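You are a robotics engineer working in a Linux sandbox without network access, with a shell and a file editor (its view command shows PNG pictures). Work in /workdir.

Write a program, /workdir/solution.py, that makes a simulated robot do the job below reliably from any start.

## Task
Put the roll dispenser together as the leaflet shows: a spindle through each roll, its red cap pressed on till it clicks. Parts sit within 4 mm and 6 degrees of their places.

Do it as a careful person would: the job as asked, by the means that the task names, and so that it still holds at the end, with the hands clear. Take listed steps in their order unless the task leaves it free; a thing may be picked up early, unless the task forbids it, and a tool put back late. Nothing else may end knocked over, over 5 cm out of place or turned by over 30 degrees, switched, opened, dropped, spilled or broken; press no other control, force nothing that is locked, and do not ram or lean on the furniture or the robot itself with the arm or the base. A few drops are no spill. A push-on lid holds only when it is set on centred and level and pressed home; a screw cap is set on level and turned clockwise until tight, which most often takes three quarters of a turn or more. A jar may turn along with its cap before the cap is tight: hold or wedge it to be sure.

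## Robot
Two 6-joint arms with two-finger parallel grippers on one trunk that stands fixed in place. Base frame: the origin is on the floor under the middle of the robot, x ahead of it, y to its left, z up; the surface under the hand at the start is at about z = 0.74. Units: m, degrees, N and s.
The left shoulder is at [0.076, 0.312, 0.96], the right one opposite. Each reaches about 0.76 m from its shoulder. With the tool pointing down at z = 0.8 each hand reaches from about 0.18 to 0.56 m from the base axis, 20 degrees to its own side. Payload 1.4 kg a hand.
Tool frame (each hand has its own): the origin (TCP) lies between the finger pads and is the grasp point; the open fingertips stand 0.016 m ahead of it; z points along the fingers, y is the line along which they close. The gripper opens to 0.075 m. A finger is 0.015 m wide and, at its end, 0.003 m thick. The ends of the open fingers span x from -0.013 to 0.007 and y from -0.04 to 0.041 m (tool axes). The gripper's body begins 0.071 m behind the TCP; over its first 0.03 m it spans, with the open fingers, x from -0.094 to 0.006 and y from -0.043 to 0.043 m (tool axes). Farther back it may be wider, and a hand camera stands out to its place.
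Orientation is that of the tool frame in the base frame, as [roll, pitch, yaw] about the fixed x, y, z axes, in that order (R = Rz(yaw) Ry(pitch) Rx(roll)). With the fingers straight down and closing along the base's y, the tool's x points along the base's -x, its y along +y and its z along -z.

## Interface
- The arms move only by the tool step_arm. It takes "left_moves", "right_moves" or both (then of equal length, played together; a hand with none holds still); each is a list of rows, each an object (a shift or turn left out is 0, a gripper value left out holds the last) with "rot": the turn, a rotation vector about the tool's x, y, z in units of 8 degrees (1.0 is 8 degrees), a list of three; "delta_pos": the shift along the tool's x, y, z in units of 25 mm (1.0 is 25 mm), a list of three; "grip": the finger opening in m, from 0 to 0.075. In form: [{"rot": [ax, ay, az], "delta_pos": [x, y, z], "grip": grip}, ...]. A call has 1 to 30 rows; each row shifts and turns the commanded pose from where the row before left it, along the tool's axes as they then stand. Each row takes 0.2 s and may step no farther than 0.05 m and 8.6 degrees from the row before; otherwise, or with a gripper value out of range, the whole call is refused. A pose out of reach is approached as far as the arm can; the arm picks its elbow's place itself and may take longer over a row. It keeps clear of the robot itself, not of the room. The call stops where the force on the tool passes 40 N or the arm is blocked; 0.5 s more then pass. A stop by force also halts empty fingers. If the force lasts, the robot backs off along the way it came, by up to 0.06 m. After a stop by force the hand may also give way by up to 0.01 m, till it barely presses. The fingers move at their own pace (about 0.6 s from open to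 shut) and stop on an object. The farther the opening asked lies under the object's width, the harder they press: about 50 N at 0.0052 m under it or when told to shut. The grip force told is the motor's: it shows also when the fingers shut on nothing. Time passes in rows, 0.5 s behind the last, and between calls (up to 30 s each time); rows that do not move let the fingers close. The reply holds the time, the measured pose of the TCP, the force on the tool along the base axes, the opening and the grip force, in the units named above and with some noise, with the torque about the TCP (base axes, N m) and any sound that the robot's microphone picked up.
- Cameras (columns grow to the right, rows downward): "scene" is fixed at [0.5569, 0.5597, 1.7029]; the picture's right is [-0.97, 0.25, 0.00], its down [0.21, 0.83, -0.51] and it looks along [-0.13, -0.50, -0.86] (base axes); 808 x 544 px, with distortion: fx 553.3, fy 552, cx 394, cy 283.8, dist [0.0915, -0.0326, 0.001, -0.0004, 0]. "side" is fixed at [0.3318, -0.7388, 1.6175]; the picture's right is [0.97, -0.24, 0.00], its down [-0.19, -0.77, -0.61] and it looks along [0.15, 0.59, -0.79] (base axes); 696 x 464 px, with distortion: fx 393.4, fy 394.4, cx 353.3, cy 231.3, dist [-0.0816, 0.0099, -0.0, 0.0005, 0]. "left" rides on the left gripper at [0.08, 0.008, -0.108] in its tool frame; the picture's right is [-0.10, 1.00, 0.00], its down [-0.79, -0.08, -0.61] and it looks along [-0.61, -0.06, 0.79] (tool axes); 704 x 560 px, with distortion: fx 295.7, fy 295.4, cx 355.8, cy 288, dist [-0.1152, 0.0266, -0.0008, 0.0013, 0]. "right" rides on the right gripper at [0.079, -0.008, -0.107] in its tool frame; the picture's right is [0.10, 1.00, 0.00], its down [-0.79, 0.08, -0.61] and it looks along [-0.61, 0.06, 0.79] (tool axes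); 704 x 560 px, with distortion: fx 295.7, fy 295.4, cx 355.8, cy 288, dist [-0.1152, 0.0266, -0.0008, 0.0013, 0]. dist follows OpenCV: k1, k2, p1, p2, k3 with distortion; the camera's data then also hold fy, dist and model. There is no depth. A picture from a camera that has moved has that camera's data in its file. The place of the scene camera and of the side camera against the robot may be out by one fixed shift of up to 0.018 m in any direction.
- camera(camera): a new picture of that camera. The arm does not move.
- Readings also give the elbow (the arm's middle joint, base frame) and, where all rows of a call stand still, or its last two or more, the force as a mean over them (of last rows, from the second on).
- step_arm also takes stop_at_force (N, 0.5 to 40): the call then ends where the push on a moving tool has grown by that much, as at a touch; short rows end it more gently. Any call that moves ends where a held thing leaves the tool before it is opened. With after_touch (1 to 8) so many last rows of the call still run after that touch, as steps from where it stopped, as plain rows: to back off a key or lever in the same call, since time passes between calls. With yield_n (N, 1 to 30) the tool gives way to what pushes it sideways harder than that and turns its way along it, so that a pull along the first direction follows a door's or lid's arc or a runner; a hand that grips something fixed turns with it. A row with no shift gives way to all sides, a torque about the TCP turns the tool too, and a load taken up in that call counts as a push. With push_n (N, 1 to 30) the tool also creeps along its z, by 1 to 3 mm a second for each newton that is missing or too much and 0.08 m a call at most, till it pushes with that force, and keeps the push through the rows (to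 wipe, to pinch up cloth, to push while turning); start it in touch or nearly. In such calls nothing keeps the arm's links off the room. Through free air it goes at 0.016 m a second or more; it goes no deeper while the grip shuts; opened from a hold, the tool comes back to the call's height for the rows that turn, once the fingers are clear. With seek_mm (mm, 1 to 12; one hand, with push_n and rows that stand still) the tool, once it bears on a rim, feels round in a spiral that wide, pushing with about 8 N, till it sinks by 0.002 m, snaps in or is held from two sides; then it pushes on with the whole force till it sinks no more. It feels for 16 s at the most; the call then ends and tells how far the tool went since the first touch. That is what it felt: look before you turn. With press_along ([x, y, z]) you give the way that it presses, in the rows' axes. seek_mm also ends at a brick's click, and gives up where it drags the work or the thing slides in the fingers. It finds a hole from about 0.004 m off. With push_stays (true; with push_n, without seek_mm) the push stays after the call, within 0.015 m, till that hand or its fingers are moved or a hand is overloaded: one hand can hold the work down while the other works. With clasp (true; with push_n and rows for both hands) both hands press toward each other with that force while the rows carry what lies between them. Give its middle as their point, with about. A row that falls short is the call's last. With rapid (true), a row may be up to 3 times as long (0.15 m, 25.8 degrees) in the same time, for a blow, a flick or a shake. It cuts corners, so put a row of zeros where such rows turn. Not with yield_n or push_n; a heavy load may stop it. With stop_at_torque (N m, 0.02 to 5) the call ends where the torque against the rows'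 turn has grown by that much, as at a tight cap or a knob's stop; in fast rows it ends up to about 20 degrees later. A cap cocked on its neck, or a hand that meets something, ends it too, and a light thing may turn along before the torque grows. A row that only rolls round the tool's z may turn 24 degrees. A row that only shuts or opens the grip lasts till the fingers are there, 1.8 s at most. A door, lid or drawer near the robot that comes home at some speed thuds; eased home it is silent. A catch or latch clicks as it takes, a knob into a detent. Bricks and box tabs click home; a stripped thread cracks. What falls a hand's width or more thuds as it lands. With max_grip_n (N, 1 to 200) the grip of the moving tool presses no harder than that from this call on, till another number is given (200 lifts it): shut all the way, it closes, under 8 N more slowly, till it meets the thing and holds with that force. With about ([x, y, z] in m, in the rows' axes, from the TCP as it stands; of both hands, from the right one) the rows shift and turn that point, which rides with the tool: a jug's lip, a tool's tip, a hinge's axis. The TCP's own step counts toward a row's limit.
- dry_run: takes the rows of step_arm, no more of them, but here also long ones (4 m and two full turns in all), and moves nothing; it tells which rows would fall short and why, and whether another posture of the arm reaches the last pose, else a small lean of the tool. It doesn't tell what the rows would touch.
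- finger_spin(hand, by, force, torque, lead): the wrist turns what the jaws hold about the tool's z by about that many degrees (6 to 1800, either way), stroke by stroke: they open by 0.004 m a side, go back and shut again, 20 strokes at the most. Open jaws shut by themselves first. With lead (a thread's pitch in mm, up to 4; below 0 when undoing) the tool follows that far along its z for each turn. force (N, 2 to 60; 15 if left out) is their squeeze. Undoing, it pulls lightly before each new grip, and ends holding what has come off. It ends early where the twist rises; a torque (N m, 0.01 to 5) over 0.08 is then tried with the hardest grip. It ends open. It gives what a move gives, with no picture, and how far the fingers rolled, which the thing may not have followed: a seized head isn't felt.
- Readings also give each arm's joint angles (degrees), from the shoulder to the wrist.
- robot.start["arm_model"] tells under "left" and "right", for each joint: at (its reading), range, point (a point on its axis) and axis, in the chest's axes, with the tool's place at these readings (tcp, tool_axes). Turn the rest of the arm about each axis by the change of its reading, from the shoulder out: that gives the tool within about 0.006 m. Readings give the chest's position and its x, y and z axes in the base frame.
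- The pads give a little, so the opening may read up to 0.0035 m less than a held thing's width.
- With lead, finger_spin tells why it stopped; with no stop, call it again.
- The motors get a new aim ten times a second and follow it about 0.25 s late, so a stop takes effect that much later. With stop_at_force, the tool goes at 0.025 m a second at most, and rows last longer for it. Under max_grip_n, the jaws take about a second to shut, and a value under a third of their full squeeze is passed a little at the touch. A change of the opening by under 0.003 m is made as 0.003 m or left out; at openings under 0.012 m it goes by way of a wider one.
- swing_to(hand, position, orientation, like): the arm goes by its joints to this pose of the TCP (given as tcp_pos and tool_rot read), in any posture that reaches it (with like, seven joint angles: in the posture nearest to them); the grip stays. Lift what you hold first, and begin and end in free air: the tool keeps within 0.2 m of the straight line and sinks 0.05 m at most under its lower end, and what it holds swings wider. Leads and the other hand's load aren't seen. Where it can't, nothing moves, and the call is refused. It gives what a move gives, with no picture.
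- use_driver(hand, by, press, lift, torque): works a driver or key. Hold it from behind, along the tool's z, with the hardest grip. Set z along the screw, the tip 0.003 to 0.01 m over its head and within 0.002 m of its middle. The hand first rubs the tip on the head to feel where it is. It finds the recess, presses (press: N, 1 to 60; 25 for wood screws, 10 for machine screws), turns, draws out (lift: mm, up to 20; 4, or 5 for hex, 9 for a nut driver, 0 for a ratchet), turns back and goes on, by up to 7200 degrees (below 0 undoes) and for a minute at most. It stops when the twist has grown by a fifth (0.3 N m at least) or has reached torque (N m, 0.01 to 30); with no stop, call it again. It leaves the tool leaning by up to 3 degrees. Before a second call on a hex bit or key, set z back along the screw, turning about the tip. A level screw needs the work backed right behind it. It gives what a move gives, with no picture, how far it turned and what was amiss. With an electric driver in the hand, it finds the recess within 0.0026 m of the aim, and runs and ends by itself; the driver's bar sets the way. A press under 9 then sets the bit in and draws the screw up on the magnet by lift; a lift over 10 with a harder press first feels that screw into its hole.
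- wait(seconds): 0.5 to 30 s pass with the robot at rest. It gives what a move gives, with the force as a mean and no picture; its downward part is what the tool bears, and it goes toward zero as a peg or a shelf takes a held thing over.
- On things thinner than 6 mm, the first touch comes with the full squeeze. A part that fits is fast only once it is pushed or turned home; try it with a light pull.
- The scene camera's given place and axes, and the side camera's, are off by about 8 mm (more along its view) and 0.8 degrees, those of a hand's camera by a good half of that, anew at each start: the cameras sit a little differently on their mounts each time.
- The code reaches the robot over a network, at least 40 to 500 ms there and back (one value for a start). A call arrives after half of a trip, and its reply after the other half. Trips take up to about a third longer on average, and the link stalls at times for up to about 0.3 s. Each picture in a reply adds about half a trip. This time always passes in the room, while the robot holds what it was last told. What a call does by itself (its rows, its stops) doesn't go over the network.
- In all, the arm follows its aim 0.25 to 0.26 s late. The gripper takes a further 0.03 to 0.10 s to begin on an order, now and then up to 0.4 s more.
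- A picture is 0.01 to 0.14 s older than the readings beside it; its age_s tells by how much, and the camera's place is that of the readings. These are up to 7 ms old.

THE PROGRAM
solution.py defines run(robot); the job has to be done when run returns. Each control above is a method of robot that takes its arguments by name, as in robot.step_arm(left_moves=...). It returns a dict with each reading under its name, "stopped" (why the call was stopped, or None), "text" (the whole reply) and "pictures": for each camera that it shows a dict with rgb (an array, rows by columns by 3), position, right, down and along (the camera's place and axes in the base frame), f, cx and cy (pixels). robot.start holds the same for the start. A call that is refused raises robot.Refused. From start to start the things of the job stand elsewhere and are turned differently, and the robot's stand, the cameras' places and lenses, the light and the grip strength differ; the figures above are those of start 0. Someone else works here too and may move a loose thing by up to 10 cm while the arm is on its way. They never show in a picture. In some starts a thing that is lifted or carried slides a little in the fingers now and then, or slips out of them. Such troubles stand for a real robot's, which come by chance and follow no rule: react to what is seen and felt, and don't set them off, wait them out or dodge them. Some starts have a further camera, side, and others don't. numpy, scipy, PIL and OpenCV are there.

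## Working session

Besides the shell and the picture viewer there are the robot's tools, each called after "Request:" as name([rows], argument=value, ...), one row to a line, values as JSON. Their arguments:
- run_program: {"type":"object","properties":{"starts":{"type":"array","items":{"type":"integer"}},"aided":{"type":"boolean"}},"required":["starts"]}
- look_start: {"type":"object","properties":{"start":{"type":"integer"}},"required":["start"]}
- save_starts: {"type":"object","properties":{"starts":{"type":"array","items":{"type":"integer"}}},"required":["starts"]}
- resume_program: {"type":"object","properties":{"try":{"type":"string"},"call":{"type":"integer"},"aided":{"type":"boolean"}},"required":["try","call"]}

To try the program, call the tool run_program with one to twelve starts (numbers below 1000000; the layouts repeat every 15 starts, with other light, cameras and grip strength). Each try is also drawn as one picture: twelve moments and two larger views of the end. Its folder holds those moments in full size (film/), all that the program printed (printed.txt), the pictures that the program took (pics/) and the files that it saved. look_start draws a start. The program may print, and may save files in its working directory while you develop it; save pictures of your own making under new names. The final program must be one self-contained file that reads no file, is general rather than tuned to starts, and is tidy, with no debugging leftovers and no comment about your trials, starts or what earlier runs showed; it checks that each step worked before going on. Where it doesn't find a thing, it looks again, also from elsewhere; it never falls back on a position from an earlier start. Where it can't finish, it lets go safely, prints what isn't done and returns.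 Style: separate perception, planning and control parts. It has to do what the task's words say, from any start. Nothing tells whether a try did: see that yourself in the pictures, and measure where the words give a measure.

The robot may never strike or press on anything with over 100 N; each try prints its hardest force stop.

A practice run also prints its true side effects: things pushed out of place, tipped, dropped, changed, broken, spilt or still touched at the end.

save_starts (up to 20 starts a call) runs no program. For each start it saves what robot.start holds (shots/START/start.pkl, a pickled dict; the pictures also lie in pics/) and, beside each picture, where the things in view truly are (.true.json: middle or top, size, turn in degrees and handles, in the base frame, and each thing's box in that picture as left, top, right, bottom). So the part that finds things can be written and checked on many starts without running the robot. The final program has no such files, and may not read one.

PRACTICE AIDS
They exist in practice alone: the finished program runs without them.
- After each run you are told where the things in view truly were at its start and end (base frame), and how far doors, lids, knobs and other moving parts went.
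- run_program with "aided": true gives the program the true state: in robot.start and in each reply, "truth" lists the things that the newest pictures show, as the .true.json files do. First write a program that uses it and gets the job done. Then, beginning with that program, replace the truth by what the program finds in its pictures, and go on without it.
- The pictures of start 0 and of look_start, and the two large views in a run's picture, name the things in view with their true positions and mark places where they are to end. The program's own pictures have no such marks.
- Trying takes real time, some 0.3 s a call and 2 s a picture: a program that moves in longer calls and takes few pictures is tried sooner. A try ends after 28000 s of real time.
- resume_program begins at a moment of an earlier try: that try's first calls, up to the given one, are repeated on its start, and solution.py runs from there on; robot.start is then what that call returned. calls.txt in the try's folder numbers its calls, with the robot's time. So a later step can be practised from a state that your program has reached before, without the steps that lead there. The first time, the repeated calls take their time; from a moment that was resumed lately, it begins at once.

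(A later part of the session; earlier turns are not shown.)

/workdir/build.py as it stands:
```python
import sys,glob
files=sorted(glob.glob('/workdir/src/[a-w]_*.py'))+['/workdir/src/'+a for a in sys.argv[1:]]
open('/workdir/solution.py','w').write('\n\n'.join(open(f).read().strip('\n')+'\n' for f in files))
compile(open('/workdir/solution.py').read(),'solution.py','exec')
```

```bash
cd /workdir; cat src/k_job.py src/l_run.py src/x_dev.py
```

```text
# ======================================================================================
# The job
# ======================================================================================
FRAME_SHARE = 7.5
PRESSES = (4, 8, 12, 16, 21, 26, 31, 36)
SPINDLE_ENDS = ((-SPINDLE_HALF, 0, 0), (KNOB_FACE, 0, 0))
BAR_HOLES = ((-0.09, 0, 0), (0.09, 0, 0))
Step = namedtuple('Step', 'title work')


class Job(Handler):
    """Does the leaflet's steps in their order, always the first one that isn't done."""

    def __init__(self, robot):
        super().__init__(robot)
        self.site, self.centred = None, dict.fromkeys(ROLLS, 0)

    def open_steps(self):
        belief, steps = self.belief, []
        if not self.frame_is_placed():
            steps.append(Step('setting up the frame', self.place_frame))
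        for cradle, name in enumerate(ROLLS):
            if not belief.seated([name], cradle):
                steps.append(Step(f'laying in the {name}', functools.partial(self.seat_roll, cradle)))
            elif abs(belief.local[name][0, 3]) > 2.5 * MM and self.centred[name] < 3:
                steps.append(Step(f'centring the {name}', functools.partial(self.centre_roll, cradle)))
        for names, work in ((SPINDLES, self.fit_spindle), (CAPS, self.fit_cap)):
            steps += [Step(f'fitting {name}', work) for name in names[3 - len(self.open_cradles(names)):]]
        if belief.parent.get('bar') != 'frame':
            steps.append(Step('fitting the guide bar', self.fit_bar))
        return steps

    def open_cradles(self, names):
        return [cradle for cradle in range(3) if not self.belief.seated(names, cradle)]

    def unfitted(self, names):
        """Those of the things that aren't in the frame yet; it looks for one if it knows of none."""
        names = [name for name in names if self.belief.parent.get(name) != 'frame']
        if not any(map(self.belief.knows, names)):
            self.find(names[0])
        return [name for name in names if self.belief.knows(name)]

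    def run(self):
        failures, checked = {}, False
        self.attempt(self.begin)
        for _ in range(60):
            steps = self.open_steps()
            step = steps[0] if steps else Step('the last look', self.inspect)
            if checked and not steps or failures.get(step.title, 0) > 5:
                break
            worked = self.attempt(step.work)
            failures[step.title] = failures.get(step.title, 0) + (not worked)
            checked = worked and not steps
        self.clear_hands()
        left = [step.title for step in self.open_steps()]
        print('Not done: ' + ', '.join(left) if left else 'The dispenser is put together.')

    def attempt(self, work):
        """Returns whether the work went through; if not, the hands are free and clear again."""
        try:
            if work != self.begin:
                self.need('frame')
            work()
            return True
        except Trouble as trouble:
            self.recover(trouble)
            return False

    def begin(self):
        for camera in (*self.fixed_cameras, *HANDS):
            picture = self.robot.start['pictures'][camera]
            self.eyes.see(camera, picture, self.arms.reading(camera) if camera in HANDS else None)
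        self.look_from_afar()
        self.survey()
        self.look_from_afar()
        self.need('frame', 'rest', *ROLLS, 'bar', *CAPS)

    def inspect(self):
        self.look_over(self.belief.pose('frame')[:3, 3])
        self.look_from_afar()

    def recover(self, trouble):
        print(f'Trying again: {trouble}')
        self.clear_hands()
        for camera in self.fixed_cameras:
            self.look(camera)

    def clear_hands(self):
        """Lays down what the hands hold and takes them out of the way, as far as that works."""
        for action, hand in itertools.product((self.empty_hand, self.park), HANDS):
            try:
                action(hand)
            except Trouble as trouble:
                print(f'While clearing the hands: {trouble}')

    def empty_hand(self, hand):
        belief, name = self.belief, self.belief.load(hand)
        self.arms.exert({hand: NO_PUSH})
        if name and name != 'frame' and belief.knows('frame'):
            try:
                return self.lay_down(hand, spot_station(belief, name, [belief.pose('frame')]))
            except Trouble:
                name = belief.load(hand)
        if name:
            self.set_down_here(hand, name)
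        if belief.opening[hand] < 0.05 or belief.pose(hand)[2, 3] < TABLE + 0.07:
            self.let_go(hand, float(np.clip(belief.opening[hand] + 0.012, 0.042, OPEN)))
        return None

    def set_down_here(self, hand, name):
        """Lowers the load till it touches what is under it."""
        belief, start = self.belief, self.belief.pose(hand)
        drop = belief.pose(name)[2, 3] - stance(name)[2, 3]
        belief.forget(name)
        for depth in np.arange(0.01, drop + 0.01, 0.01):
            self.arms.line(hand, shifted(start, EZ * -min(depth, drop)), speed=0.05)
            if self.arms.miss(hand, shifted(start, EZ * -min(depth, drop))) > 5 * MM:
                break

    def in_frame(self, name):
        return self.belief.relative(name, 'frame')[0]

    def fix_to_frame(self, name, place):
        self.belief.put(name, 'frame', place, spread((2.5, 1, 1), 0.6))

    def line_up(self, hand, place, camera, points=((0, 0, 0),), **options):
        """Brings the load to a place on the frame, till the camera shows it there."""
        belief, checked = self.belief, False
        for _ in range(4):
            self.go(hand, self.tool_at(hand, place), **options)
            if 'frame' not in self.look(camera, ['frame']) and not checked:
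                self.find('frame')
                checked = True
            self.need('frame')
            if self.load_miss(hand, place, points) < 0.008:
                return self.settle_load(hand, place, 1.5 * MM, points)
        raise Trouble(f'the {belief.load(hand)} does not line up with the frame')

    def tool_at(self, hand, place):
        return self.tool_for(hand, self.belief.pose('frame') @ place)

    def load_miss(self, hand, place, points=((0, 0, 0),)):
        """How far the worst of these points of the load is from where the place on the frame would have it."""
        return norm(apply(self.in_frame(self.belief.load(hand)), points) - apply(place, points), axis=1).max()

    def settle_load(self, hand, place, tolerance, points=((0, 0, 0),)):
        held = apply(self.belief.local[self.belief.load(hand)], points)
        self.arms.settle(hand, self.tool_at(hand, place), tolerance, held)

    def route_on_frame(self, hand, station):
        return inverse(self.belief.pose('frame')) @ self.route(hand, station)

    # ---- the frame ----
    def frame_is_placed(self):
        if self.site is None or not self.belief.knows('frame'):
            return False
        twist = twist_between(self.site, self.belief.pose('frame'))
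        return bool(self.belief.children('frame')) or norm(twist[:2]) < 0.03 and abs(twist[5]) < 8 * DEG

    def place_frame(self):
        """Brings the frame nearer to its site, or shifts a thing that is in its way."""
        belief = self.belief
        if self.site is None:
            self.site = belief.pose('frame') if belief.children('frame') else choose_site(belief)
            return
        slide = plan_slide(belief, self.site)
        if slide.in_the_way:
            self.shift(slide.in_the_way[0], slide.way)
            return
        hand = self.take('frame', *FITTING['frame'], lambda: [slide_station(plan_slide(belief, self.site))])
        slide = plan_slide(belief, self.site)
        grasp = hand and belief.relative(hand, 'frame')[0]
        choice = hand and not slide.in_the_way and keep_grasp(belief, hand, grasp, [slide_station(slide)])
        if not choice:
            self.site = None
            raise Trouble('the frame cannot be slid to its site')
        self.slide_frame(hand, slide_station(slide).places[choice.picks[0], ::-1])

    def slide_frame(self, hand, way):
        """The hand bears most of the weight, while the far edge stays on the table."""
        belief, arms = self.belief, self.arms
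        belief.grasped('frame', hand)
        local = belief.local['frame']
        tools = way @ inverse(local)
        arms.exert({hand: Push(EZ * FRAME_SHARE, local[:3, 3] * (0, 0.55, 0))})
        arms.line(hand, *shifted(tools, EZ * 0.003), speed=0.06)
        arms.settle(hand, shifted(tools[-1], EZ * 0.003), 4 * MM, TOOL_POINTS)
        arms.exert({hand: NO_PUSH})
        arms.line(hand, flat_pose(0, 0, tools[-1, 2, 3] - belief.pose(hand)[2, 3], 0) @ belief.pose(hand), ease=True)
        belief.laid_down('frame')
        self.let_go(hand, HOLDS['frame'].opening)
        self.confirm(hand, 'frame')

    # ---- the rolls ----
    def seat_roll(self, cradle):
        belief, arms, name = self.belief, self.arms, ROLLS[cradle]

        def station():
            return seat_station(belief, name, on_axis(cradle, up=0.002))
        hand = self.fetch(name, lambda: [station()])
        seat, above = self.route_on_frame(hand, station())
        self.line_up(hand, above, hand, ((-0.1, 0, 0), (0.1, 0, 0)))
        for height, speed in ((0.022, 0.06), (0.008, 0.05), (-0.002, 0.04)):
            arms.line(hand, self.tool_at(hand, shifted(seat, EZ * height)), speed=speed)
            if self.load_miss(hand, shifted(seat, EZ * height), ((-0.1, 0, 0), (0.1, 0, 0))) > 9 * MM:
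                arms.line(hand, self.tool_at(hand, above))
                raise Trouble(f'the {name} does not go down into its cradle')
        self.leave_roll(hand, cradle)

    def leave_roll(self, hand, cradle):
        name = ROLLS[cradle]
        self.fix_to_frame(name, on_axis(cradle, self.in_frame(name)[0, 3]))
        self.let_go(hand, 0.053)
        self.confirm(hand, name)

    def confirm(self, hand, name):
        """Makes sure by a look that a part stayed where it was left."""
        if name not in self.look(hand, [name]):
            self.find(name)

    def centre_roll(self, cradle):
        belief, name = self.belief, ROLLS[cradle]
        self.centred[name] += 1
        hand = self.take(name, *FITTING[name], lambda: [])
        if hand:
            way = belief.pose('frame')[:3, 0] * -belief.local[name][0, 3]
            belief.grasped(name, hand)
            tool = shifted(belief.pose(hand), way + EZ * 0.5 * MM)
            self.arms.line(hand, tool, speed=0.02)
            self.arms.settle(hand, tool, 1 * MM)
            self.leave_roll(hand, cradle)

    # ---- the spindles ----
    def choose_part(self, names, station):
        """The part and the cradle that go together most easily; where none do, it makes room."""
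        belief = self.belief
        for _ in range(4):
            parts = self.unfitted(names)
            pairs = list(itertools.product(parts, self.open_cradles(names)))
            choices = [choose_grasp(belief, *FITTING[name], [pick_station(belief, name), station(belief, name, cradle)])
                       for name, cradle in pairs]
            if any(choices):
                return min(zip(choices, pairs), key=lambda entry: entry[0].cost if entry[0] else np.inf)[1]
            frame = belief.pose('frame')
            blocking = [name for name in loose_things(belief) + belief.children('rest') if in_lanes(belief, frame, name)]
            targets = [station(belief, parts[0], cradle) for cradle in self.open_cradles(names)]
            targets = [target for target in targets if choose_grasp(belief, *FITTING[parts[0]], [target])]
            if targets:
                self.shift(parts[0], [frame], targets[:1])
            elif blocking:
                self.shift(blocking[0], [frame])
        raise Trouble(f'the {names[0].split()[0]}s cannot be brought to the frame')

    def fit_spindle(self):
        belief = self.belief
        name, cradle = self.choose_part(SPINDLES, lane_station)
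        self.fetch(name, lambda: [lane_station(belief, name, cradle)])
        lane = self.route_on_frame('right', lane_station(belief, name, cradle))
        self.watch_lane(lane)
        self.line_up('right', shifted(lane[-1], EZ * 0.005), 'left', SPINDLE_ENDS, beside_other=True)
        try:
            self.push_in(lane)
        except Trouble:
            if belief.load('right'):
                self.draw_out(lane)
            raise
        self.fix_to_frame(name, on_axis(cradle, self.in_frame(name)[0, 3]))
        self.let_go('right', 0.042)
        self.confirm('right', name)

    def watch_lane(self, lane):
        """The left hand's camera looks along the rolls from the caps' side."""
        frame = self.belief.pose('frame')
        targets = apply(frame, [(x, y, AXIS_HEIGHT) for x in (0.113, 0.36, 0.0) for y in (CRADLES[1], CRADLES[0], CRADLES[2])])
        rays = downward(heading(frame) + np.array([-25, -12, 0, 12, 25]) * DEG, (48, 55, 62))
        postures = self.belief.joints_for('right', [self.belief.pose('right'), self.tool_at('right', lane[0])])[0]
        view = plan_view(self.belief, ['left'], targets, rays, (0.26, 0.3), postures)
        if view is None:
            raise Trouble('the left hand finds no place to watch from')
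        self.go(*view, OPEN, beside_other=True)

    def slide(self, *places, speed):
        """Moves the spindle along; returns whether it got to the last place."""
        self.arms.line('right', *(self.tool_at('right', place) for place in places), speed=speed)
        ends = apply(self.in_frame(self.belief.load('right')), SPINDLE_ENDS) - apply(places[-1], SPINDLE_ENDS)
        return ends[1, 0] < 4.5 * MM and norm(ends[0, 1:]) < 9 * MM

    def pass_wall(self, before, beyond):
        """Brings the tip through a wall's slot; where it bumps, it backs off, looks and aims a little aside."""
        for aside, up in ((0, 0), (0, 3), (3.5, 1.5), (-3.5, 1.5), (0, -3), (0, 6)):
            self.look('left')
            start, end = (with_tip_moved(place, np.array([0, aside, up]) * MM) for place in (before, beyond))
            self.settle_load('right', start, 1.5 * MM, SPINDLE_ENDS)
            if self.slide(end, speed=0.025):
                return
            self.arms.line('right', self.tool_at('right', before), speed=0.04, ease=True)
        raise Trouble('the spindle does not go through the wall')

    def push_in(self, lane):
        home, far_slot, before_far_slot, *inside, near_slot, start, _ = lane
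        self.slide(start, speed=0.05)
        self.pass_wall(start, near_slot)
        if not self.slide(*inside[::-1], before_far_slot, speed=0.07):
            raise Trouble('the spindle sticks in the roll')
        self.pass_wall(before_far_slot, far_slot)
        if not self.slide(shifted(home, EX * -0.001), speed=0.025):
            raise Trouble('the spindle does not go home')

    def draw_out(self, lane):
        x = self.in_frame(self.belief.load('right'))[0, 3]
        self.slide(*(place for place in lane[:-1] if place[0, 3] > x), lane[-1], speed=0.06)

    # ---- the caps ----
    def fit_cap(self):
        belief, arms = self.belief, self.arms
        for name in self.unfitted(CAPS):
            self.tell_mouth(name)
        name, cradle = self.choose_part(CAPS, cap_station)
        spindle = belief.seated(SPINDLES, cradle)
        self.fetch(name, lambda: [cap_station(belief, name, cradle)])
        self.hold_knob(spindle)
        try:
            self.press_cap(name, cradle, spindle)
        finally:
            arms.exert(dict.fromkeys(HANDS, NO_PUSH))
            self.let_go('right', 0.042)
        self.confirm('left', name)

    def tell_mouth(self, name):
        """Looks at a cap's end till it is plain which end is open."""
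        belief = self.belief
        for tilts in ((50, 60), (35, 45), (55, 65)):
            if belief.knows(name) and belief.mouth_votes[name] < 0.6:
                cap = belief.pose(name)
                azimuths = heading(cap) + np.array([-20, 0, 20, 160, 180, 200]) * DEG
                self.look_at([cap[:3, 3]], downward(azimuths, tilts), [name])

    def hold_knob(self, spindle):
        """The right hand holds the spindle against the push."""
        belief = self.belief

        def plan(last):
            stations = [pick_station(belief, spindle)]
            return choose_grasp(belief, ['right'], KNOB_GRASPS, stations) or choose_grasp(belief, ['right'], KNOB_GRASPS, stations, True)
        ready = self.approach(spindle, plan)
        if ready is None:
            raise Trouble('the right hand cannot reach the knob')
        self.close_in(*ready, spindle)
        belief.loosen(spindle, spread((1, 0.7, 0.7), 0.3))

    def press_cap(self, name, cradle, spindle):
        belief, arms = self.belief, self.arms
        home, start, above = self.route_on_frame('left', cap_station(belief, name, cradle))
        self.go('left', self.tool_at('left', above), beside_other=True)
        for aside, up in ((0, 0), (0, 0), (0, 2.5), (0, -2.5), (2.5, 0), (-2.5, 0)):
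            arms.line('left', self.tool_at('left', start), speed=0.05, ease=True)
            self.look('left')
            tip = apply(self.in_frame(spindle), SPINDLE_ENDS[0]) + np.array([0, aside, up]) * MM
            near, on = (pose(tip + EX * x, home[:3, :3]) for x in (-CAP_HALF - 0.006, -0.001))
            arms.line('left', self.tool_at('left', near), speed=0.03)
            self.settle_load('left', near, 0.8 * MM)
            if self.push_on(name, on):
                self.fix_to_frame(name, on_axis(cradle, self.in_frame(spindle)[0, 3] + CAP_HOME - SPINDLE_HOME))
                self.let_go('left', 0.042)
                return
        arms.line('left', self.tool_at('left', start), self.tool_at('left', above), speed=0.05, ease=True)
        raise Trouble('the cap does not click on')

    def push_on(self, name, place):
        """Slides the cap onto the tip and presses ever harder; returns whether it clicked."""
        belief, arms = self.belief, self.arms
        clicks, knob, axis = arms.clicks, belief.pose('right')[:3, 3], belief.pose('frame')[:3, 0]
        arms.line('left', self.tool_at('left', place), speed=0.02)
        short = place[0, 3] - self.in_frame(name)[0, 3] + (belief.pose('right')[:3, 3] - knob) @ axis
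        for force in PRESSES if short < 5 * MM else ():
            if arms.clicks > clicks:
                break
            if arms.exert({'left': Push(axis * force, belief.local[name][:3, 3]), 'right': Push(-axis * force, np.zeros(3))}):
                break
        arms.exert(dict.fromkeys(HANDS, NO_PUSH))
        return arms.clicks > clicks

    # ---- the guide bar ----
    def fit_bar(self):
        belief, arms = self.belief, self.arms
        hand = self.fetch('bar', lambda: [seat_station(belief, 'bar', BAR_SEAT)])
        seat, above = self.route_on_frame(hand, seat_station(belief, 'bar', BAR_SEAT))
        self.line_up(hand, above, hand, BAR_HOLES)
        for x, y in ((0, 0), (0, 0), (2.5, 0), (-2.5, 0), (0, 2.5), (0, -2.5)):
            near, over, on = (shifted(seat, np.array([x, y, z]) * MM) for z in (26, 21, 7))
            arms.line(hand, self.tool_at(hand, near), speed=0.05, ease=True)
            self.look(hand)
            arms.line(hand, self.tool_at(hand, over), speed=0.03)
            self.settle_load(hand, over, 0.8 * MM, BAR_HOLES)
            arms.line(hand, self.tool_at(hand, on), speed=0.025)
            if (apply(self.in_frame('bar'), BAR_HOLES)[:, 2] < on[2, 3] + 5 * MM).all():
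                arms.line(hand, self.tool_at(hand, shifted(on, EZ * -0.009)), speed=0.025)
                self.fix_to_frame('bar', BAR_SEAT)
                self.let_go(hand, 0.026)
                return self.confirm(hand, 'bar')
        arms.line(hand, self.tool_at(hand, above), ease=True)
        raise Trouble('the guide bar does not go onto its pegs')
def run(robot):
    Job(robot).run()
import pickle, time, os, traceback
np.set_printoptions(precision=1, suppress=True, linewidth=200)
TW = np.array([MM]*3+[DEG]*3)
KIND={'dispenser frame':['frame'],'spindle rest':['rest'],'food bag refill':['green roll'],'cling film refill':['white roll'],'baking paper refill':['brown roll'],'guide bar':['bar'],'spindle':list(SPINDLES),'end cap':list(CAPS)}
TRACE = open('trace.txt', 'w')
def say(*a):
    print(*a, file=TRACE, flush=True)
class Recorder:
    def __init__(self, robot):
        self.robot, self.start, self.Refused, self.calls = robot, robot.start, robot.Refused, 0
        self.file = open('log.pkl', 'wb'); pickle.dump(('start', {}, robot.start), self.file); self.truth = robot.start.get('truth')
    def __getattr__(self, name):
        def call(**kw):
            r = getattr(self.robot, name)(**kw); self.calls += 1
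            pickle.dump((name, kw, r), self.file); self.file.flush()
            if name == 'camera': self.truth = r.get('truth')
            return r
        return call
def short(n): return n.replace('spindle ', 's').replace(' roll', '').replace('ap ', '')
def compare(B, TR, names=THINGS):
    out = []
    for n in names:
        if not B.knows(n): out.append(short(n)+':-'); continue
        T = B.pose(n); c = [t for t in TR or [] if n in KIND.get(t['name'], []) and 'centre' in t]
        if not c: out.append('%s:(%d,%d,%d/%d)' % (short(n), *(T[:3, 3]/MM).round(), round(heading(T)/DEG))); continue
        t = min(c, key=lambda t: norm(t['centre'][:2]-T[:2, 3])); yaw = t['yaw']-(90 if n in SPINDLES+CAPS else 0)
        d = (apply(T, (0, 0, .029 if n == 'frame' else .012 if n == 'rest' else 0))-t['centre'])/MM
        out.append('%s:%d,%d,%d/%d' % (short(n), *d.round(), round(wrap(heading(T)/DEG-yaw, 180 if n in ROLLS+('bar', 'rest') else 360))))
    return ' '.join(out)
def stack():
    return [f.name for f in traceback.extract_stack() if f.filename.endswith('solution.py') or f.filename == '<string>']
class DevArms(Arms):
    def play(self, aims, grips=None, **options):
        try:
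            return super().play(aims, grips, **options)
        finally:
            r, B = self.reply, self.belief
            for h in aims:
                load = B.load(h); rel = ''
                if load and load != 'frame' and B.knows('frame'):
                    T = B.relative(load, 'frame')[0]
                    if norm(T[:3, 3]) < 0.32:
                        rel = 'on frame %s %s' % (apply(T, (-.133, 0, 0) if load in SPINDLES else (-.09, 0, 0) if load not in CAPS else (0, 0, 0))/MM, apply(T, (.111, 0, 0))/MM if load in SPINDLES else apply(T, (.09, 0, 0))/MM if load not in CAPS else T[:3, 0]/DEG)
                say('  %d t%.0f %s %s n%d at%s F%s w%.1f lead%s push%.0f' % (self.robot.calls, r['time'], '>'.join([f.name for f in traceback.extract_stack()][-4:-1]), h[0].upper(), len(aims[h]), (B.pose(h)[:3, 3]/MM).round().astype(int), np.round(r[h+'_wrist_force']).astype(int), r[h+'_width']/MM, np.round(self.spare_lead(h)/DEG).astype(int), norm(self.push[h].force)), rel, r['stopped'] or '', r.get('heard') or '')
class DevJob(Job):
    def __init__(self, robot):
        super().__init__(Recorder(robot))
        self.arms = DevArms(self.robot, self.belief)
        self.steps_run = 0
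    def state(self):
        return ({k: v for k, v in self.belief.__dict__.items() if k != 'shapes'}, {k: v for k, v in self.eyes.__dict__.items() if k != 'belief'},
                {'aim': self.arms.aim, 'push': {h: tuple(p) for h, p in self.arms.push.items()}}, {k: v for k, v in self.__dict__.items() if k not in ('robot', 'belief', 'eyes', 'arms') and not callable(v)})
    def load(self, path):
        b, e, a, j = pickle.load(open(path, 'rb')); self.belief.__dict__.update(b); self.eyes.__dict__.update(e); self.arms.aim = a['aim']; self.__dict__.update(j)
        self.begin = lambda: None
    def look(self, camera, wanted=()):
        picture = self.robot.camera(camera=camera)['pictures'][camera]
        pickle.dump(self.state()+(wanted,), open('pre%d.pkl' % self.robot.calls, 'wb'))
        before, t = set(self.belief.known()), time.process_time()
        seen = self.eyes.see(camera, picture, self.arms.reading(camera) if camera in HANDS else None, wanted)
        B = self.belief; lost = [n for n in before if not B.knows(n)]
        say('%d LOOK %s by %s %.1fs' % (self.robot.calls, camera, traceback.extract_stack()[-2].name, time.process_time()-t), compare(B, self.robot.truth, [n for n in THINGS if n in seen and n != 'leaflet']),
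            *(['MISSED', n] for n in wanted if n not in seen), *(['LOST', n] for n in lost))
        return seen
    def recover(self, trouble):
        say('TROUBLE', trouble, [f.name for f in traceback.extract_tb(trouble.__traceback__)]); print('  call', self.robot.calls)
        super().recover(trouble)
def traced(name):
    def method(self, *a, **k):
        pickle.dump(self.state(), open('step%d.pkl' % self.robot.calls, 'wb'))
        say('==== %s%s after call %d t%.0f' % (name, a, self.robot.calls, self.arms.reply['time']))
        return getattr(Job, name)(self, *a, **k)
    return method
for _name in ('place_frame', 'seat_roll', 'centre_roll', 'fit_spindle', 'fit_cap', 'fit_bar', 'inspect'):
    setattr(DevJob, _name, traced(_name))
RESUME, MOST_TROUBLES = None, 4
class Enough(Exception): pass
def run(robot):
    job = DevJob(robot)
    if RESUME: job.load(RESUME)
    recover, count = job.recover, [0]
    def limited(trouble):
        count[0] += 1
        if count[0] > MOST_TROUBLES: say('TROUBLE', trouble); raise Enough(str(trouble))
        recover(trouble)
    job.recover = limited
    try: job.run()
    except Exception: traceback.print_exc(limit=-5); say(traceback.format_exc())
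    say('END', job.robot.calls, compare(job.belief, job.robot.truth))
    for n in job.belief.children('frame'): say('   ', n, job.belief.local[n][:3, 3]/MM)
```

```bash
cd /workdir; cat src/i_arms.py src/j_hands.py
```

```text
# ======================================================================================
# Control
# ======================================================================================
class Trouble(Exception):
    """A step didn't work; the message says what was seen or felt."""


Push = namedtuple('Push', 'force point')
NO_PUSH = Push(np.zeros(3), np.zeros(3))
TOOL_POINTS = ((0, 0, 0), (0.05, 0, 0), (0, 0.05, 0))


class Arms:
    """Moves the tools to where they truly are to be, and keeps the belief's readings fresh.

    The joints are springs: to bear a load, each motor's aim has to lead its joint by some angle.
    """
    ROW_TIME, ROW_TURN, ROW_SHIFT = 0.2, 8 * DEG, 0.025

    def __init__(self, robot, belief):
        self.robot, self.belief = robot, belief
        self.push, self.clicks = dict.fromkeys(HANDS, NO_PUSH), 0
        self.take(robot.start)
        self.aim = dict(belief.read_joints)

    def take(self, reply):
        self.reply = reply
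        self.clicks += any(word in str(reply.get('heard')) for word in ('snap', 'click'))
        for hand in HANDS:
            self.belief.set_reading(hand, self.reading(hand))
            self.belief.opening[hand] = reply[f'{hand}_width']

    def reading(self, hand):
        R = Rotation.from_euler('xyz', self.reply[f'{hand}_tool_rot'], degrees=True).as_matrix()
        return pose(self.reply[f'{hand}_tcp_pos'], R)

    def push_lead(self, hand, q):
        """The lead that makes the tool exert its push."""
        T, points, axes = chain(q)
        return np.cross(axes, apply(T, self.push[hand].point) - points) @ self.push[hand].force / JOINT_STIFFNESS

    def spare_lead(self, hand):
        """The lead beyond that, which friction and unknown loads take up."""
        q = self.belief.read_joints[hand]
        return self.aim[hand] - q - self.push_lead(hand, q)

    def aims(self, hand, joints, speed, ease=False):
        """The motors' aims, row by row, that go through these true joint angles; with ease they shed the spare lead."""
        way = np.vstack([self.belief.joints(hand), *joints]) - self.belief.local[f'joints {hand}']
        way = np.vstack([way[0], *(joint_line(a, b, 2 * DEG) for a, b in zip(way, way[1:]))])
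        way += [self.push_lead(hand, q) for q in way] + np.outer(np.linspace(1, 1 - ease, len(way)), self.spare_lead(hand))
        way[1:] = np.clip(way[1:], JOINT_LOW + (0, 0, ELBOW_KINK, 0, 0, 0), JOINT_HIGH)
        poses = [chain(q)[0] for q in way]
        twists = np.array([twist_between(a, b) for a, b in zip(poses, poses[1:])])
        shares = np.maximum(norm(twists[:, :3], axis=1) / (speed * self.ROW_TIME),
                            norm(twists[:, 3:], axis=1) / (self.ROW_TURN * min(1, speed / 0.15)))
        clock = np.r_[0, np.cumsum(shares + 1e-9)]
        ticks = np.linspace(0, clock[-1], int(clock[-1]) + 2)[1:]
        return list(np.transpose([np.interp(ticks, clock, q) for q in way.T]))

    def rows(self, hand, aims):
        poses = [chain(q)[0] for q in [self.aim[hand], *aims]]
        steps = [inverse(a) @ b for a, b in zip(poses, poses[1:])]
        return [{'rot': list(turn_vector(step[:3, :3]) / self.ROW_TURN),
                 'delta_pos': list(step[:3, 3] / self.ROW_SHIFT)} for step in steps]

    def play(self, aims, grips=None, **options):
        """Moves one hand or both through their aims; returns why they were stopped, if they were."""
        count = max(map(len, aims.values()))
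        aims = {hand: own + own[-1:] * (count - len(own)) for hand, own in aims.items()}
        for first in range(0, count, 30):
            moves = {f'{hand}_moves': self.rows(hand, own[first:first + 30]) for hand, own in aims.items()}
            for hand, opening in (grips or {}).items():
                moves[f'{hand}_moves'][0]['grip'] = opening
            try:
                self.take(self.robot.step_arm(**moves, **options))
            except self.robot.Refused as refusal:
                raise Trouble(f'a move was refused: {refusal}') from None
            stopped = self.reply['stopped']
            if stopped:
                self.take(self.robot.wait(seconds=1))
            for hand, own in aims.items():
                self.aim[hand] = self.belief.read_joints[hand] if stopped else own[:first + 30][-1]
                self.push[hand] = NO_PUSH if stopped else self.push[hand]
            self.check_loads()
            if stopped:
                return stopped
        return None

    def check_loads(self):
        for hand in HANDS:
            load = self.belief.load(hand)
            if load and self.belief.opening[hand] < 0.6 * HOLDS[load].width:
                self.belief.forget(load)
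                raise Trouble(f'the {load} is no longer in the {hand} hand')

    def joints_for(self, hand, tools):
        joints, room = self.belief.joints_for(hand, tools)
        if np.min(room) < min(self.belief.joints_for(hand, self.belief.pose(hand))[1], 0) - 1.5 * DEG:
            raise Trouble(f'the {hand} hand cannot reach there')
        return joints

    def way_to(self, hand, tool, opening=None):
        return plan_way(self.belief, hand, self.joints_for(hand, tool), max(self.belief.opening[hand], opening or 0))

    def travel(self, hand, way, opening=None, speed=0.22):
        """Goes through the air along a planned way."""
        empty = not self.belief.load(hand)
        stopped = self.play({hand: self.aims(hand, way, speed, empty)}, None if opening is None else {hand: opening})
        if stopped:
            raise Trouble(f'the {hand} hand was stopped on its way: {stopped}')
        if empty and np.abs(self.spare_lead(hand)).max() > 1.2 * DEG:
            self.aim[hand] = self.belief.read_joints[hand]

    def line(self, hand, *tools, speed=0.08, ease=False):
        """Goes along straight lines through the poses."""
        corners = [self.belief.pose(hand), *tools]
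        poses = [T for a, b in zip(corners, corners[1:]) for T in line_of_poses(a, b, 0.01)]
        stopped = self.play({hand: self.aims(hand, self.joints_for(hand, poses), speed, ease)})
        if stopped:
            raise Trouble(f'the {hand} hand was stopped: {stopped}')

    def miss(self, hand, tool, points=TOOL_POINTS):
        """How far the worst of these points of the tool's frame is from where the pose would have it."""
        return norm(apply(self.belief.pose(hand), points) - apply(tool, points), axis=1).max()

    def settle(self, hand, tool, tolerance=1.5 * MM, points=TOOL_POINTS[:1]):
        """Works off what the soft joints fall short by."""
        for _ in range(3):
            if self.miss(hand, tool, points) > tolerance:
                self.line(hand, tool)

    def exert(self, pushes):
        """Changes the hands' pushes (forces in the base frame, at points of the tools) without moving them."""
        aims = {}
        for hand, push in pushes.items():
            spare, q = self.spare_lead(hand), self.belief.read_joints[hand]
            self.push[hand] = push
            aims[hand] = list(joint_line(self.aim[hand], q + spare + self.push_lead(hand, q), 2 * DEG))
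        return self.play(aims)

    def grip(self, hand, opening, force=200):
        self.play({hand: [self.aim[hand]]}, {hand: opening}, max_grip_n=force)
        return self.belief.opening[hand]
# ======================================================================================
# Control: looking, taking and laying down
# ======================================================================================
PARKING = {hand: pose((0.27, 0.42 * SIDE[hand], 0.97), TOOL_DOWN) for hand in HANDS}
SURVEY = [(hand, pose((x, y * SIDE[hand], z), tool_turn(azimuth * SIDE[hand] * DEG, lean * DEG, spin * SIDE[hand] * DEG)))
          for hand in ('right', 'left')
          for x, y, z, azimuth, lean, spin in ((0.36, 0.36, 0.95, 0, 10, 0), (0.40, 0.12, 0.93, -25, 20, 50))]


class Handler:
    """The skills that all steps of the job share."""

    def __init__(self, robot):
        self.robot, self.belief = robot, Belief()
        self.eyes, self.arms = Eyes(self.belief), Arms(robot, self.belief)
        self.fixed_cameras = [name for name in FIXED_CAMERAS if name in robot.start['pictures']]

    # ---- moving ----
    def go(self, hand, tool, opening=None, beside_other=False):
        """Brings a hand to a pose; the other one makes way unless they are to work together."""
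        belief, arms, other = self.belief, self.arms, OTHER[hand]
        if arms.miss(hand, tool) < 0.015 and (opening is None or abs(opening - belief.opening[hand]) < 3 * MM):
            return arms.settle(hand, tool, points=TOOL_POINTS)
        if not beside_other and norm(belief.pose(other)[:2, 3] - tool[:2, 3]) < 0.33:
            self.park(other)
        way = arms.way_to(hand, tool, opening)
        if way is None and not beside_other:
            self.park(other)
            way = arms.way_to(hand, tool, opening)
        if way is None:
            raise Trouble(f'the {hand} hand has no clear way')
        return arms.travel(hand, way, opening)

    def park(self, hand):
        if self.arms.miss(hand, PARKING[hand]) > 0.03 and not self.belief.load(hand):
            way = self.arms.way_to(hand, PARKING[hand])
            self.arms.travel(hand, way or [self.arms.joints_for(hand, PARKING[hand])], speed=0.22 if way else 0.08)

    def back_off(self, hand, distance=HOVER):
        """Draws the fingers back as far as the joints allow, or else upward."""
        tool = self.belief.pose(hand)
        ways = [[backed(tool, along), shifted(backed(tool, along), EZ * up)]
                for along, up in ((distance, 0), (0.03, distance - 0.03), (0.0, distance), (0.03, 0))]
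        rooms = [min(self.belief.joints_for(hand, way)[1].min(), 0) for way in ways]
        self.arms.line(hand, *ways[np.argmax(rooms)], ease=True)

    # ---- looking ----
    def look(self, camera, wanted=()):
        picture = self.robot.camera(camera=camera)['pictures'][camera]
        return self.eyes.see(camera, picture, self.arms.reading(camera) if camera in HANDS else None, wanted)

    def look_from_afar(self):
        for hand in HANDS:
            self.park(hand)
        return set().union(*map(self.look, self.fixed_cameras))

    def free_hands(self):
        return [hand for hand in HANDS if not self.belief.load(hand)]

    def look_at(self, targets, rays, wanted=(), distances=(0.2, 0.26, 0.32)):
        """Looks at some points with a free hand's camera, along one of the rays."""
        view = plan_view(self.belief, self.free_hands(), np.array(targets), rays, distances)
        if view is None:
            return set()
        self.go(*view, OPEN)
        return self.look(view[0], wanted)

    def look_over(self, point, wanted=(), reach=0.1):
        """Looks down on the surroundings of a point."""
        targets = point + np.vstack([np.zeros(3), lattice((-reach, reach), (-reach, reach), [0])])
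        return self.look_at(targets, downward(np.arange(8) * np.pi / 4, (15, 35)), wanted, (0.26, 0.32))

    def survey(self, wanted=None):
        """Looks over the table with each free hand, which also shows how its joints' readings are off."""
        for hand, tool in SURVEY:
            if hand in self.free_hands() and not (wanted and self.belief.knows(wanted)):
                if self.belief.joints_for(hand, tool)[1] > 0 and Space(self.belief, hand).hand_gaps(tool, OPEN) > 0.02:
                    self.go(hand, tool, OPEN)
                    self.look(hand)

    def find(self, name):
        """Looks for a thing that isn't where it was believed to be, from one place after another."""
        belief = self.belief
        for camera in self.fixed_cameras:
            if name in self.look(camera, [name]):
                return
        place = belief.pose(name)[:3, 3] if belief.knows(name) else belief.lost_at.get(name)
        if place is not None and name in self.look_over(np.r_[place[:2], TABLE], [name]):
            return
        belief.forget(name)
        self.look_from_afar()
        self.survey(name)
        if not belief.knows(name):
            raise Trouble(f'the {name} is nowhere to be seen')

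    def need(self, *names):
        for name in names:
            if not self.belief.knows(name):
                self.find(name)

    # ---- taking ----
    def approach(self, name, plan):
        """Hovers over a thing till the plan, given the last one, agrees with what the hand's camera shows."""
        belief, choice, looked, checked = self.belief, None, None, False
        for _ in range(6):
            self.need(name, 'frame')
            choice = plan(choice)
            if choice is None:
                return None
            tool = pick_station(belief, name).places[choice.picks[0], 0] @ choice.grasp
            if looked == choice.hand and self.arms.miss(choice.hand, backed(tool, HOVER)) < 0.012:
                return choice.hand, tool
            self.go(choice.hand, backed(tool, HOVER), pick_station(belief, name).opening)
            looked = choice.hand
            if name not in self.look(choice.hand, [name]) and not checked:
                self.find(name)
                checked = True
        raise Trouble(f'the {name} does not stay where it is seen')

    def take(self, name, hands, grasps, targets):
        """Grips a thing in a way that suits the stations that it goes to; returns the hand, or None if none does."""
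        belief, arms = self.belief, self.arms

        def plan(last):
            stations = [pick_station(belief, name), *targets()]
            return last and keep_grasp(belief, last.hand, last.grasp, stations) or choose_grasp(belief, hands, grasps, stations)
        ready = self.approach(name, plan)
        if ready is None:
            return None
        hand, tool = ready
        self.close_in(hand, tool, name)
        return hand

    def close_in(self, hand, tool, name):
        """Goes down onto a thing and shuts the fingers on it."""
        arms, hold, opening = self.arms, HOLDS[name], self.belief.opening[hand]
        arms.line(hand, backed(tool, 0.03), tool, speed=0.07)
        if arms.miss(hand, tool) < 7 * MM:
            arms.settle(hand, tool)
            if -4 * MM < arms.grip(hand, 0.0, hold.force) - hold.width < 3 * MM:
                return
        arms.grip(hand, opening)
        self.back_off(hand)
        raise Trouble(f'the {hand} hand did not get hold of the {name}')

    def lift(self, hand, name, height=0.06):
        self.belief.grasped(name, hand)
        tool = self.belief.pose(hand)
        if self.belief.joints_for(hand, shifted(tool, EZ * height))[1] > 0:
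            self.arms.line(hand, shifted(tool, EZ * 0.02), shifted(tool, EZ * height), speed=0.07)
        else:
            self.arms.line(hand, shifted(backed(tool, 0.01), EZ * 0.01), backed(tool, height), speed=0.07)

    def fetch(self, name, targets):
        """Takes a thing up for fitting; one that lies awkwardly is first laid down elsewhere."""
        for _ in range(3):
            hand = self.take(name, *FITTING[name], targets)
            if hand:
                self.lift(hand, name)
                return hand
            self.shift(name, [self.belief.pose('frame')], targets())
        raise Trouble(f'no grasp fits the {name}')

    def shift(self, name, sites, targets=()):
        """Moves a thing to a free spot that is clear of the frame's work at the sites."""
        spots = spot_station(self.belief, name, sites, targets)
        hand = self.take(name, HANDS, SHIFTING[name], lambda: [spots])
        if hand:
            self.lift(hand, name)
            self.lay_down(hand, spot_station(self.belief, name, sites, targets))
        else:
            self.hook(name)

    def hook(self, name):
        """Draws a thing that no grasp reaches nearer with the shut fingers."""
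        for step in range(3):
            plan = plan_hook(self.belief, name)
            if plan is None:
                raise Trouble(f'the {name} is out of reach')
            hand, first, last = plan
            if step and self.arms.miss(hand, backed(first, HOVER)) < 0.012:
                break
            self.go(hand, backed(first, HOVER), OPEN)
            self.look(hand, [name])
        self.go(hand, backed(first, HOVER), OPEN)
        self.arms.grip(hand, 0.0)
        self.arms.line(hand, backed(first, 0.03), first, speed=0.05)
        self.arms.settle(hand, first)
        self.arms.line(hand, last, speed=0.04)
        self.arms.line(hand, shifted(last, (first - last)[:3, 3] * 0.1))
        self.back_off(hand)
        self.belief.forget(name)
        self.find(name)

    # ---- laying down ----
    def route(self, hand, station):
        """The station's row of poses that suits the way in which the hand holds its load."""
        name = self.belief.load(hand)
        choice = keep_grasp(self.belief, hand, upright_grasp(self.belief.local[name]), [station])
        if choice is None:
            raise Trouble(f'the {name} cannot be brought there as it is held')
        return station.places[choice.picks[0]]

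    def tool_for(self, hand, place):
        """The tool's pose that brings its load to a place."""
        return place @ upright_grasp(self.belief.local[self.belief.load(hand)])

    def lay_down(self, hand, spots):
        belief, name = self.belief, self.belief.load(hand)
        spot, above = self.route(hand, spots)
        self.go(hand, self.tool_for(hand, above))
        self.look(hand)
        self.arms.line(hand, self.tool_for(hand, shifted(spot, EZ * 0.012)))
        self.arms.line(hand, self.tool_for(hand, shifted(spot, EZ * -0.002)), speed=0.04)
        belief.laid_down(name)
        self.let_go(hand, HOLDS[name].opening)
        self.look(hand, [name])

    def let_go(self, hand, opening):
        self.arms.grip(hand, opening)
        self.back_off(hand)
```

```bash
cd /workdir; python3 build.py x_dev.py; cat src/a_geom.py src/d_belief.py
```

```text
"""Assembles the roll dispenser: three rolls, three spindles, three caps and the guide bar.

The parts of this file: geometry, kinematics, shapes, perception, planning, control, the job.
Lengths are in metres and angles in radians; poses are 4 x 4 matrices in the base frame.
"""
import functools
import itertools
from collections import namedtuple

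import cv2
import numpy as np
from scipy.spatial import ConvexHull, cKDTree
from scipy.spatial.transform import Rotation

# ======================================================================================
# Geometry
# ======================================================================================
MM = 0.001
DEG = np.pi / 180
EX, EY, EZ = np.eye(3)
TABLE = 0.74
norm = np.linalg.norm


def unit(v):
    v = np.asarray(v, float)
    return v / np.maximum(norm(v, axis=-1, keepdims=True), 1e-12)


def turn(vector):
    """Rotation matrix of a rotation vector."""
    return cv2.Rodrigues(np.asarray(vector, float))[0]


def turn_vector(R):
    return Rotation.from_matrix(R).as_rotvec()


def pose(p=(0, 0, 0), R=None):
    T = np.eye(4)
    T[:3, 3] = p
    if R is not None:
        T[:3, :3] = R
    return T


def spun(vector):
    return pose(R=turn(vector))


HALF_TURN = spun(EZ * np.pi)
BOTH_WAYS = (np.eye(4), HALF_TURN)


def flat_pose(x, y, z, yaw):
    """One pose, or a stack of poses, turned about z alone."""
    x, y, z, yaw = np.broadcast_arrays(x, y, z, yaw)
    T = np.tile(np.eye(4), (*x.shape, 1, 1))
    T[..., :3, 3] = np.stack([x, y, z], -1)
    T[..., 0, :2], T[..., 1, :2] = np.stack([np.cos(yaw), -np.sin(yaw)], -1), np.stack([np.sin(yaw), np.cos(yaw)], -1)
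    return T


def inverse(T):
    return pose(-T[:3, :3].T @ T[:3, 3], T[:3, :3].T)


def apply(T, points):
    return np.asarray(points) @ T[:3, :3].T + T[:3, 3]


def shifted(T, shift):
    T = np.array(T)
    T[..., :3, 3] += shift
    return T


def nudged(T, twist):
    """T shifted by twist[:3] and turned about its own origin by twist[3:] (outer axes)."""
    return pose(T[:3, 3] + twist[:3], turn(twist[3:]) @ T[:3, :3])


def twist_between(A, B):
    """The twist with nudged(A, twist) == B."""
    return np.r_[B[:3, 3] - A[:3, 3], turn_vector(B[:3, :3] @ A[:3, :3].T)]


def twist_turn(R):
    """The matrix that turns both halves of a twist."""
    return np.kron(np.eye(2), R)


def twist_carry(lever):
    """The matrix that gives a rigid body's twist at a point that lies by the lever from its origin."""
    M = np.eye(6)
    M[:3, 3:] = np.cross(np.eye(3), lever).T
    return M


def spread(shift, angle):
    """Covariance of a twist from standard deviations in mm and degrees (one or three of each)."""
    return np.diag(np.r_[np.ones(3) * shift * MM, np.ones(3) * angle * DEG] ** 2)


def heading(T):
    return np.arctan2(T[1, 0], T[0, 0])


def levelled(T):
    """A round thing's pose, rolled about its x axis till its y axis is level."""
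    across = np.cross(EZ, T[:3, 0])
    if norm(across) < 0.05:
        return T
    return pose(T[:3, 3], np.c_[T[:3, 0], unit(across), np.cross(T[:3, 0], unit(across))])


def wrap(angle, period=2 * np.pi):
    return (angle + period / 2) % period - period / 2


def ramp(value, low, high):
    return np.clip((value - low) / (high - low), 0, 1)


def lattice(*axes):
    return np.array(list(itertools.product(*axes)), float)


def line_of_poses(A, B, step, angle_step=6 * DEG):
    """Evenly spaced poses from A (left out) to B."""
    twist = twist_between(A, B)
    count = max(1, int(np.ceil(max(norm(twist[:3]) / step, norm(twist[3:]) / angle_step))))
    return [nudged(A, twist * k / count) for k in range(1, count + 1)]


# ======================================================================================
# Perception: the estimate of where everything is
# ======================================================================================
ROLLS = ('green roll', 'white roll', 'brown roll')
SPINDLES = ('spindle 1', 'spindle 2', 'spindle 3')
CAPS = ('cap 1', 'cap 2', 'cap 3')
THINGS = ('leaflet', 'frame', 'rest', *ROLLS, 'bar', *SPINDLES, *CAPS)
FIXED_CAMERAS = ('scene', 'side')
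ARM_SLACK = spread(0.9, 0.13)


def make_shapes():
    return {'frame': frame_shape(), 'rest': rest_shape(), 'bar': bar_shape(), 'leaflet': leaflet_shape(),
            **dict(zip(ROLLS, map(roll_shape, (GREEN, PALE, BROWN)))),
            **dict.fromkeys(SPINDLES, spindle_shape()), **dict.fromkeys(CAPS, cap_shape())}


def stance(name):
    """How a thing lies on the table, as its pose over the origin."""
    if name in SPINDLES:
        return pose((0, 0, TABLE + 0.010), turn(EY * -1.8 * DEG))
    return pose((0, 0, TABLE + (0.022 if name in ROLLS else 0.0137 if name in CAPS else 0.011 if name == 'bar' else 0)))


def lying(shift, yaw):
    """Covariance of a thing on the table whose place (mm) and turn (degrees) are uncertain."""
    return spread((shift, shift, 0.4), (0.15, 0.15, yaw))


def grip_play(local, shift, angle):
    """Covariance of a held thing that may have slid and turned about the grasp point."""
    carry = twist_carry(local[:3, 3])
    return carry @ spread(shift, angle) @ carry.T


class Belief:
    """A tree of uncertain poses with one joint covariance (an iterated Kalman filter).

    Each arm has a shoulder, offsets of its joints' readings, some slack at the tool, which is
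    forgotten as the arm moves, and a camera. A thing hangs on the table, a hand or another thing.
    """

    def __init__(self):
        names = [f'{part} {hand}' for hand in HANDS for part in ('shoulder', 'joints', 'camera')]
        names += [*HANDS, *THINGS, *(f'camera {name}' for name in FIXED_CAMERAS)]
        self.slot = {name: slice(6 * k, 6 * k + 6) for k, name in enumerate(names)}
        self.cov = np.zeros((6 * len(names),) * 2)
        self.parent, self.local, self.read_joints, self.lost_at = {}, {}, {}, {}
        self.table_top, self.mouth_votes = None, dict.fromkeys(CAPS, 0.0)
        self.opening = dict.fromkeys(HANDS, OPEN)
        self.shapes = make_shapes()
        for hand in HANDS:
            self.put(f'shoulder {hand}', None, pose(shoulder(hand)), spread(3, 0.4))
            self.put(f'joints {hand}', f'shoulder {hand}', np.zeros(6), np.eye(6) * (2.2 * DEG) ** 2)
            self.put(hand, f'joints {hand}', np.eye(4), ARM_SLACK)

    def put(self, name, parent, local, cov):
        """Sets a pose anew, with its covariance in the parent's axes."""
        slot = self.slot[name]
        self.parent[name], self.local[name] = parent, local
        self.cov[slot], self.cov[:, slot] = 0, 0
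        self.cov[slot, slot] = cov

    def snapshot(self):
        return dict(self.parent), dict(self.local), self.cov.copy()

    def restore(self, snapshot):
        self.parent, self.local, self.cov = (part.copy() for part in snapshot)

    def loosen(self, name, cov):
        self.cov[self.slot[name], self.slot[name]] += cov

    def forget(self, name):
        """What hangs on a forgotten thing is known again once that is found."""
        if self.knows(name):
            self.lost_at[name] = self.pose(name)[:3, 3]
        self.parent.pop(name, None)
        self.mouth_votes[name] = 0.0

    def play(self, name, wide):
        """How far a thing may have crept since it was last seen or, if wide, have been nudged."""
        if self.parent[name] is None:
            return lying(8, 5) if wide else spread((0.2, 0.2, 0.05), (0.02, 0.02, 0.08))
        if self.parent[name] in HANDS:
            return grip_play(self.local[name], *(((7, 0.5, 5), (1.5, 7, 1)) if wide else ((0.4, 0.1, 0.4), (0.1, 0.4, 0.1))))
        return spread((4, 2.5, 2.5), 1.5) if wide else spread((0.5, 0.1, 0.1), 0.05)

    def grasped(self, name, hand):
        """The closing jaws centre a thing between them and square it to their faces."""
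        T = self.relative(name, hand)[0]
        if name != 'frame':
            along, across = unit(T[:3, 0] * (1, 0, 1)), EY if T[1, 1] > 0 else -EY
            T = pose(T[:3, 3] * (1, 0, 1), np.c_[along, across, np.cross(along, across)])
        self.put(name, hand, T, grip_play(T, (1.5, 0.5, 1.5), (0.7, 1.0, 0.5)))

    def laid_down(self, name):
        T = self.pose(name)
        self.put(name, None, flat_pose(*T[:2, 3], 0, heading(T)) @ stance(name), lying(3, 2))

    def seated(self, names, cradle):
        """The one of these things that sits on a cradle's axis, or None."""
        fitted = [name for name in names if self.parent.get(name) == 'frame']
        return next((name for name in fitted if norm(self.local[name][1:3, 3] - (CRADLES[cradle], AXIS_HEIGHT)) < 0.006), None)

    def load(self, hand):
        """The thing that the hand carries, or None."""
        return next(iter(self.children(hand)), None)

    def knows(self, name):
        return name is None or name in self.parent and self.knows(self.parent[name])

    def known(self):
        return [name for name in THINGS if self.knows(name)]

    def children(self, name):
        return [child for child in self.known() if self.parent[child] == name]

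    def set_reading(self, hand, tool):
        """Takes the tool's pose as the motors tell it."""
        q = solve_joints(shifted(tool, -shoulder(hand)))
        way = norm((q - self.read_joints.get(hand, q)) * (1, 1, 1, 0.5, 0.5, 0.2))
        self.read_joints[hand] = q
        if way > 0.1 * DEG:
            kept, slot = 0.9 * np.exp(-way / 0.25), self.slot[hand]
            self.local[hand] = nudged(np.eye(4), kept * twist_between(np.eye(4), self.local[hand]))
            self.cov[slot] *= kept
            self.cov[:, slot] *= kept
            self.loosen(hand, (1 - kept ** 2) * ARM_SLACK)
            self.loosen(f'joints {hand}', np.eye(6) * min(way, 0.5) * (0.04 * DEG) ** 2)

    def joints(self, hand):
        return self.read_joints[hand] + self.local[f'joints {hand}']

    def step(self, name):
        """A pose in its parent's frame, and the twist of it that each of its six states gives."""
        if not name.startswith('joints'):
            return self.local[name], np.eye(6)
        T, points, axes = chain(self.joints(name.split()[1]))
        return T, np.vstack([np.cross(axes, T[:3, 3] - points).T, axes.T])

    def pose(self, name):
        return np.eye(4) if name is None else self.pose(self.parent[name]) @ self.step(name)[0]

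    def locate(self, name):
        """A pose in the base frame, and its twist as a linear function of the state."""
        if name is None:
            return np.eye(4), np.zeros((6, len(self.cov)))
        outer, J = self.locate(self.parent[name])
        local, own = self.step(name)
        T = outer @ local
        J = twist_carry(T[:3, 3] - outer[:3, 3]) @ J
        J[:, self.slot[name]] += twist_turn(outer[:3, :3]) @ own
        return T, J

    def relative(self, name, base):
        """The same, seen from another pose of the tree."""
        (T, J), (B, K) = self.locate(name), self.locate(base)
        return inverse(B) @ T, twist_turn(B[:3, :3].T) @ (J - twist_carry(T[:3, 3] - B[:3, 3]) @ K)

    def expected(self, name, base):
        T, H = self.relative(name, base)
        return T, H @ self.cov @ H.T

    def surprise(self, name, camera, sighting):
        """Squared Mahalanobis distance of a sighting from what is expected."""
        T, cov = self.expected(name, camera)
        miss = sighting.weights @ twist_between(T, sighting.pose) + sighting.rest
        return miss @ np.linalg.solve(sighting.weights @ cov @ sighting.weights.T + np.eye(6), miss)

    def learn(self, name, camera, sighting):
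        before, change = dict(self.local), np.zeros(len(self.cov))
        for _ in range(3):
            T, H = self.relative(name, camera)
            H = sighting.weights @ H
            miss = sighting.weights @ twist_between(T, sighting.pose) + sighting.rest
            gain = np.linalg.solve(H @ self.cov @ H.T + np.eye(6), H @ self.cov).T
            change = gain @ (miss + H @ change)
            for key, value in before.items():
                step = change[self.slot[key]]
                self.local[key] = value + step if value.ndim == 1 else nudged(value, step)
        self.cov -= gain @ H @ self.cov
        self.cov = (self.cov + self.cov.T) / 2

    # ---- the arms as they truly stand ----
    def joints_for(self, hand, tools):
        """True joint angles that bring the tool to these poses, and the room that they leave."""
        tools = np.asarray(tools)
        q = solve_joints(inverse(self.pose(f'shoulder {hand}')) @ tools @ inverse(self.local[hand]))
        room = np.minimum(joint_room(q - self.local[f'joints {hand}']), (q[..., 2] - ELBOW_KINK - 10 * DEG) / 2)
        return q, np.minimum(room, (mount_gap(tools) - 5 * MM) * 0.4 * DEG / MM)

    def tool_at(self, hand, q):
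        return self.pose(f'shoulder {hand}') @ chain(q)[0] @ self.local[hand]

    def balls(self, hand, q):
        return apply(self.pose(f'shoulder {hand}'), arm_balls(chain(q)[1]))

    def gripper(self, hand):
        return gripper_shape(round(self.opening[hand] / MM))
```

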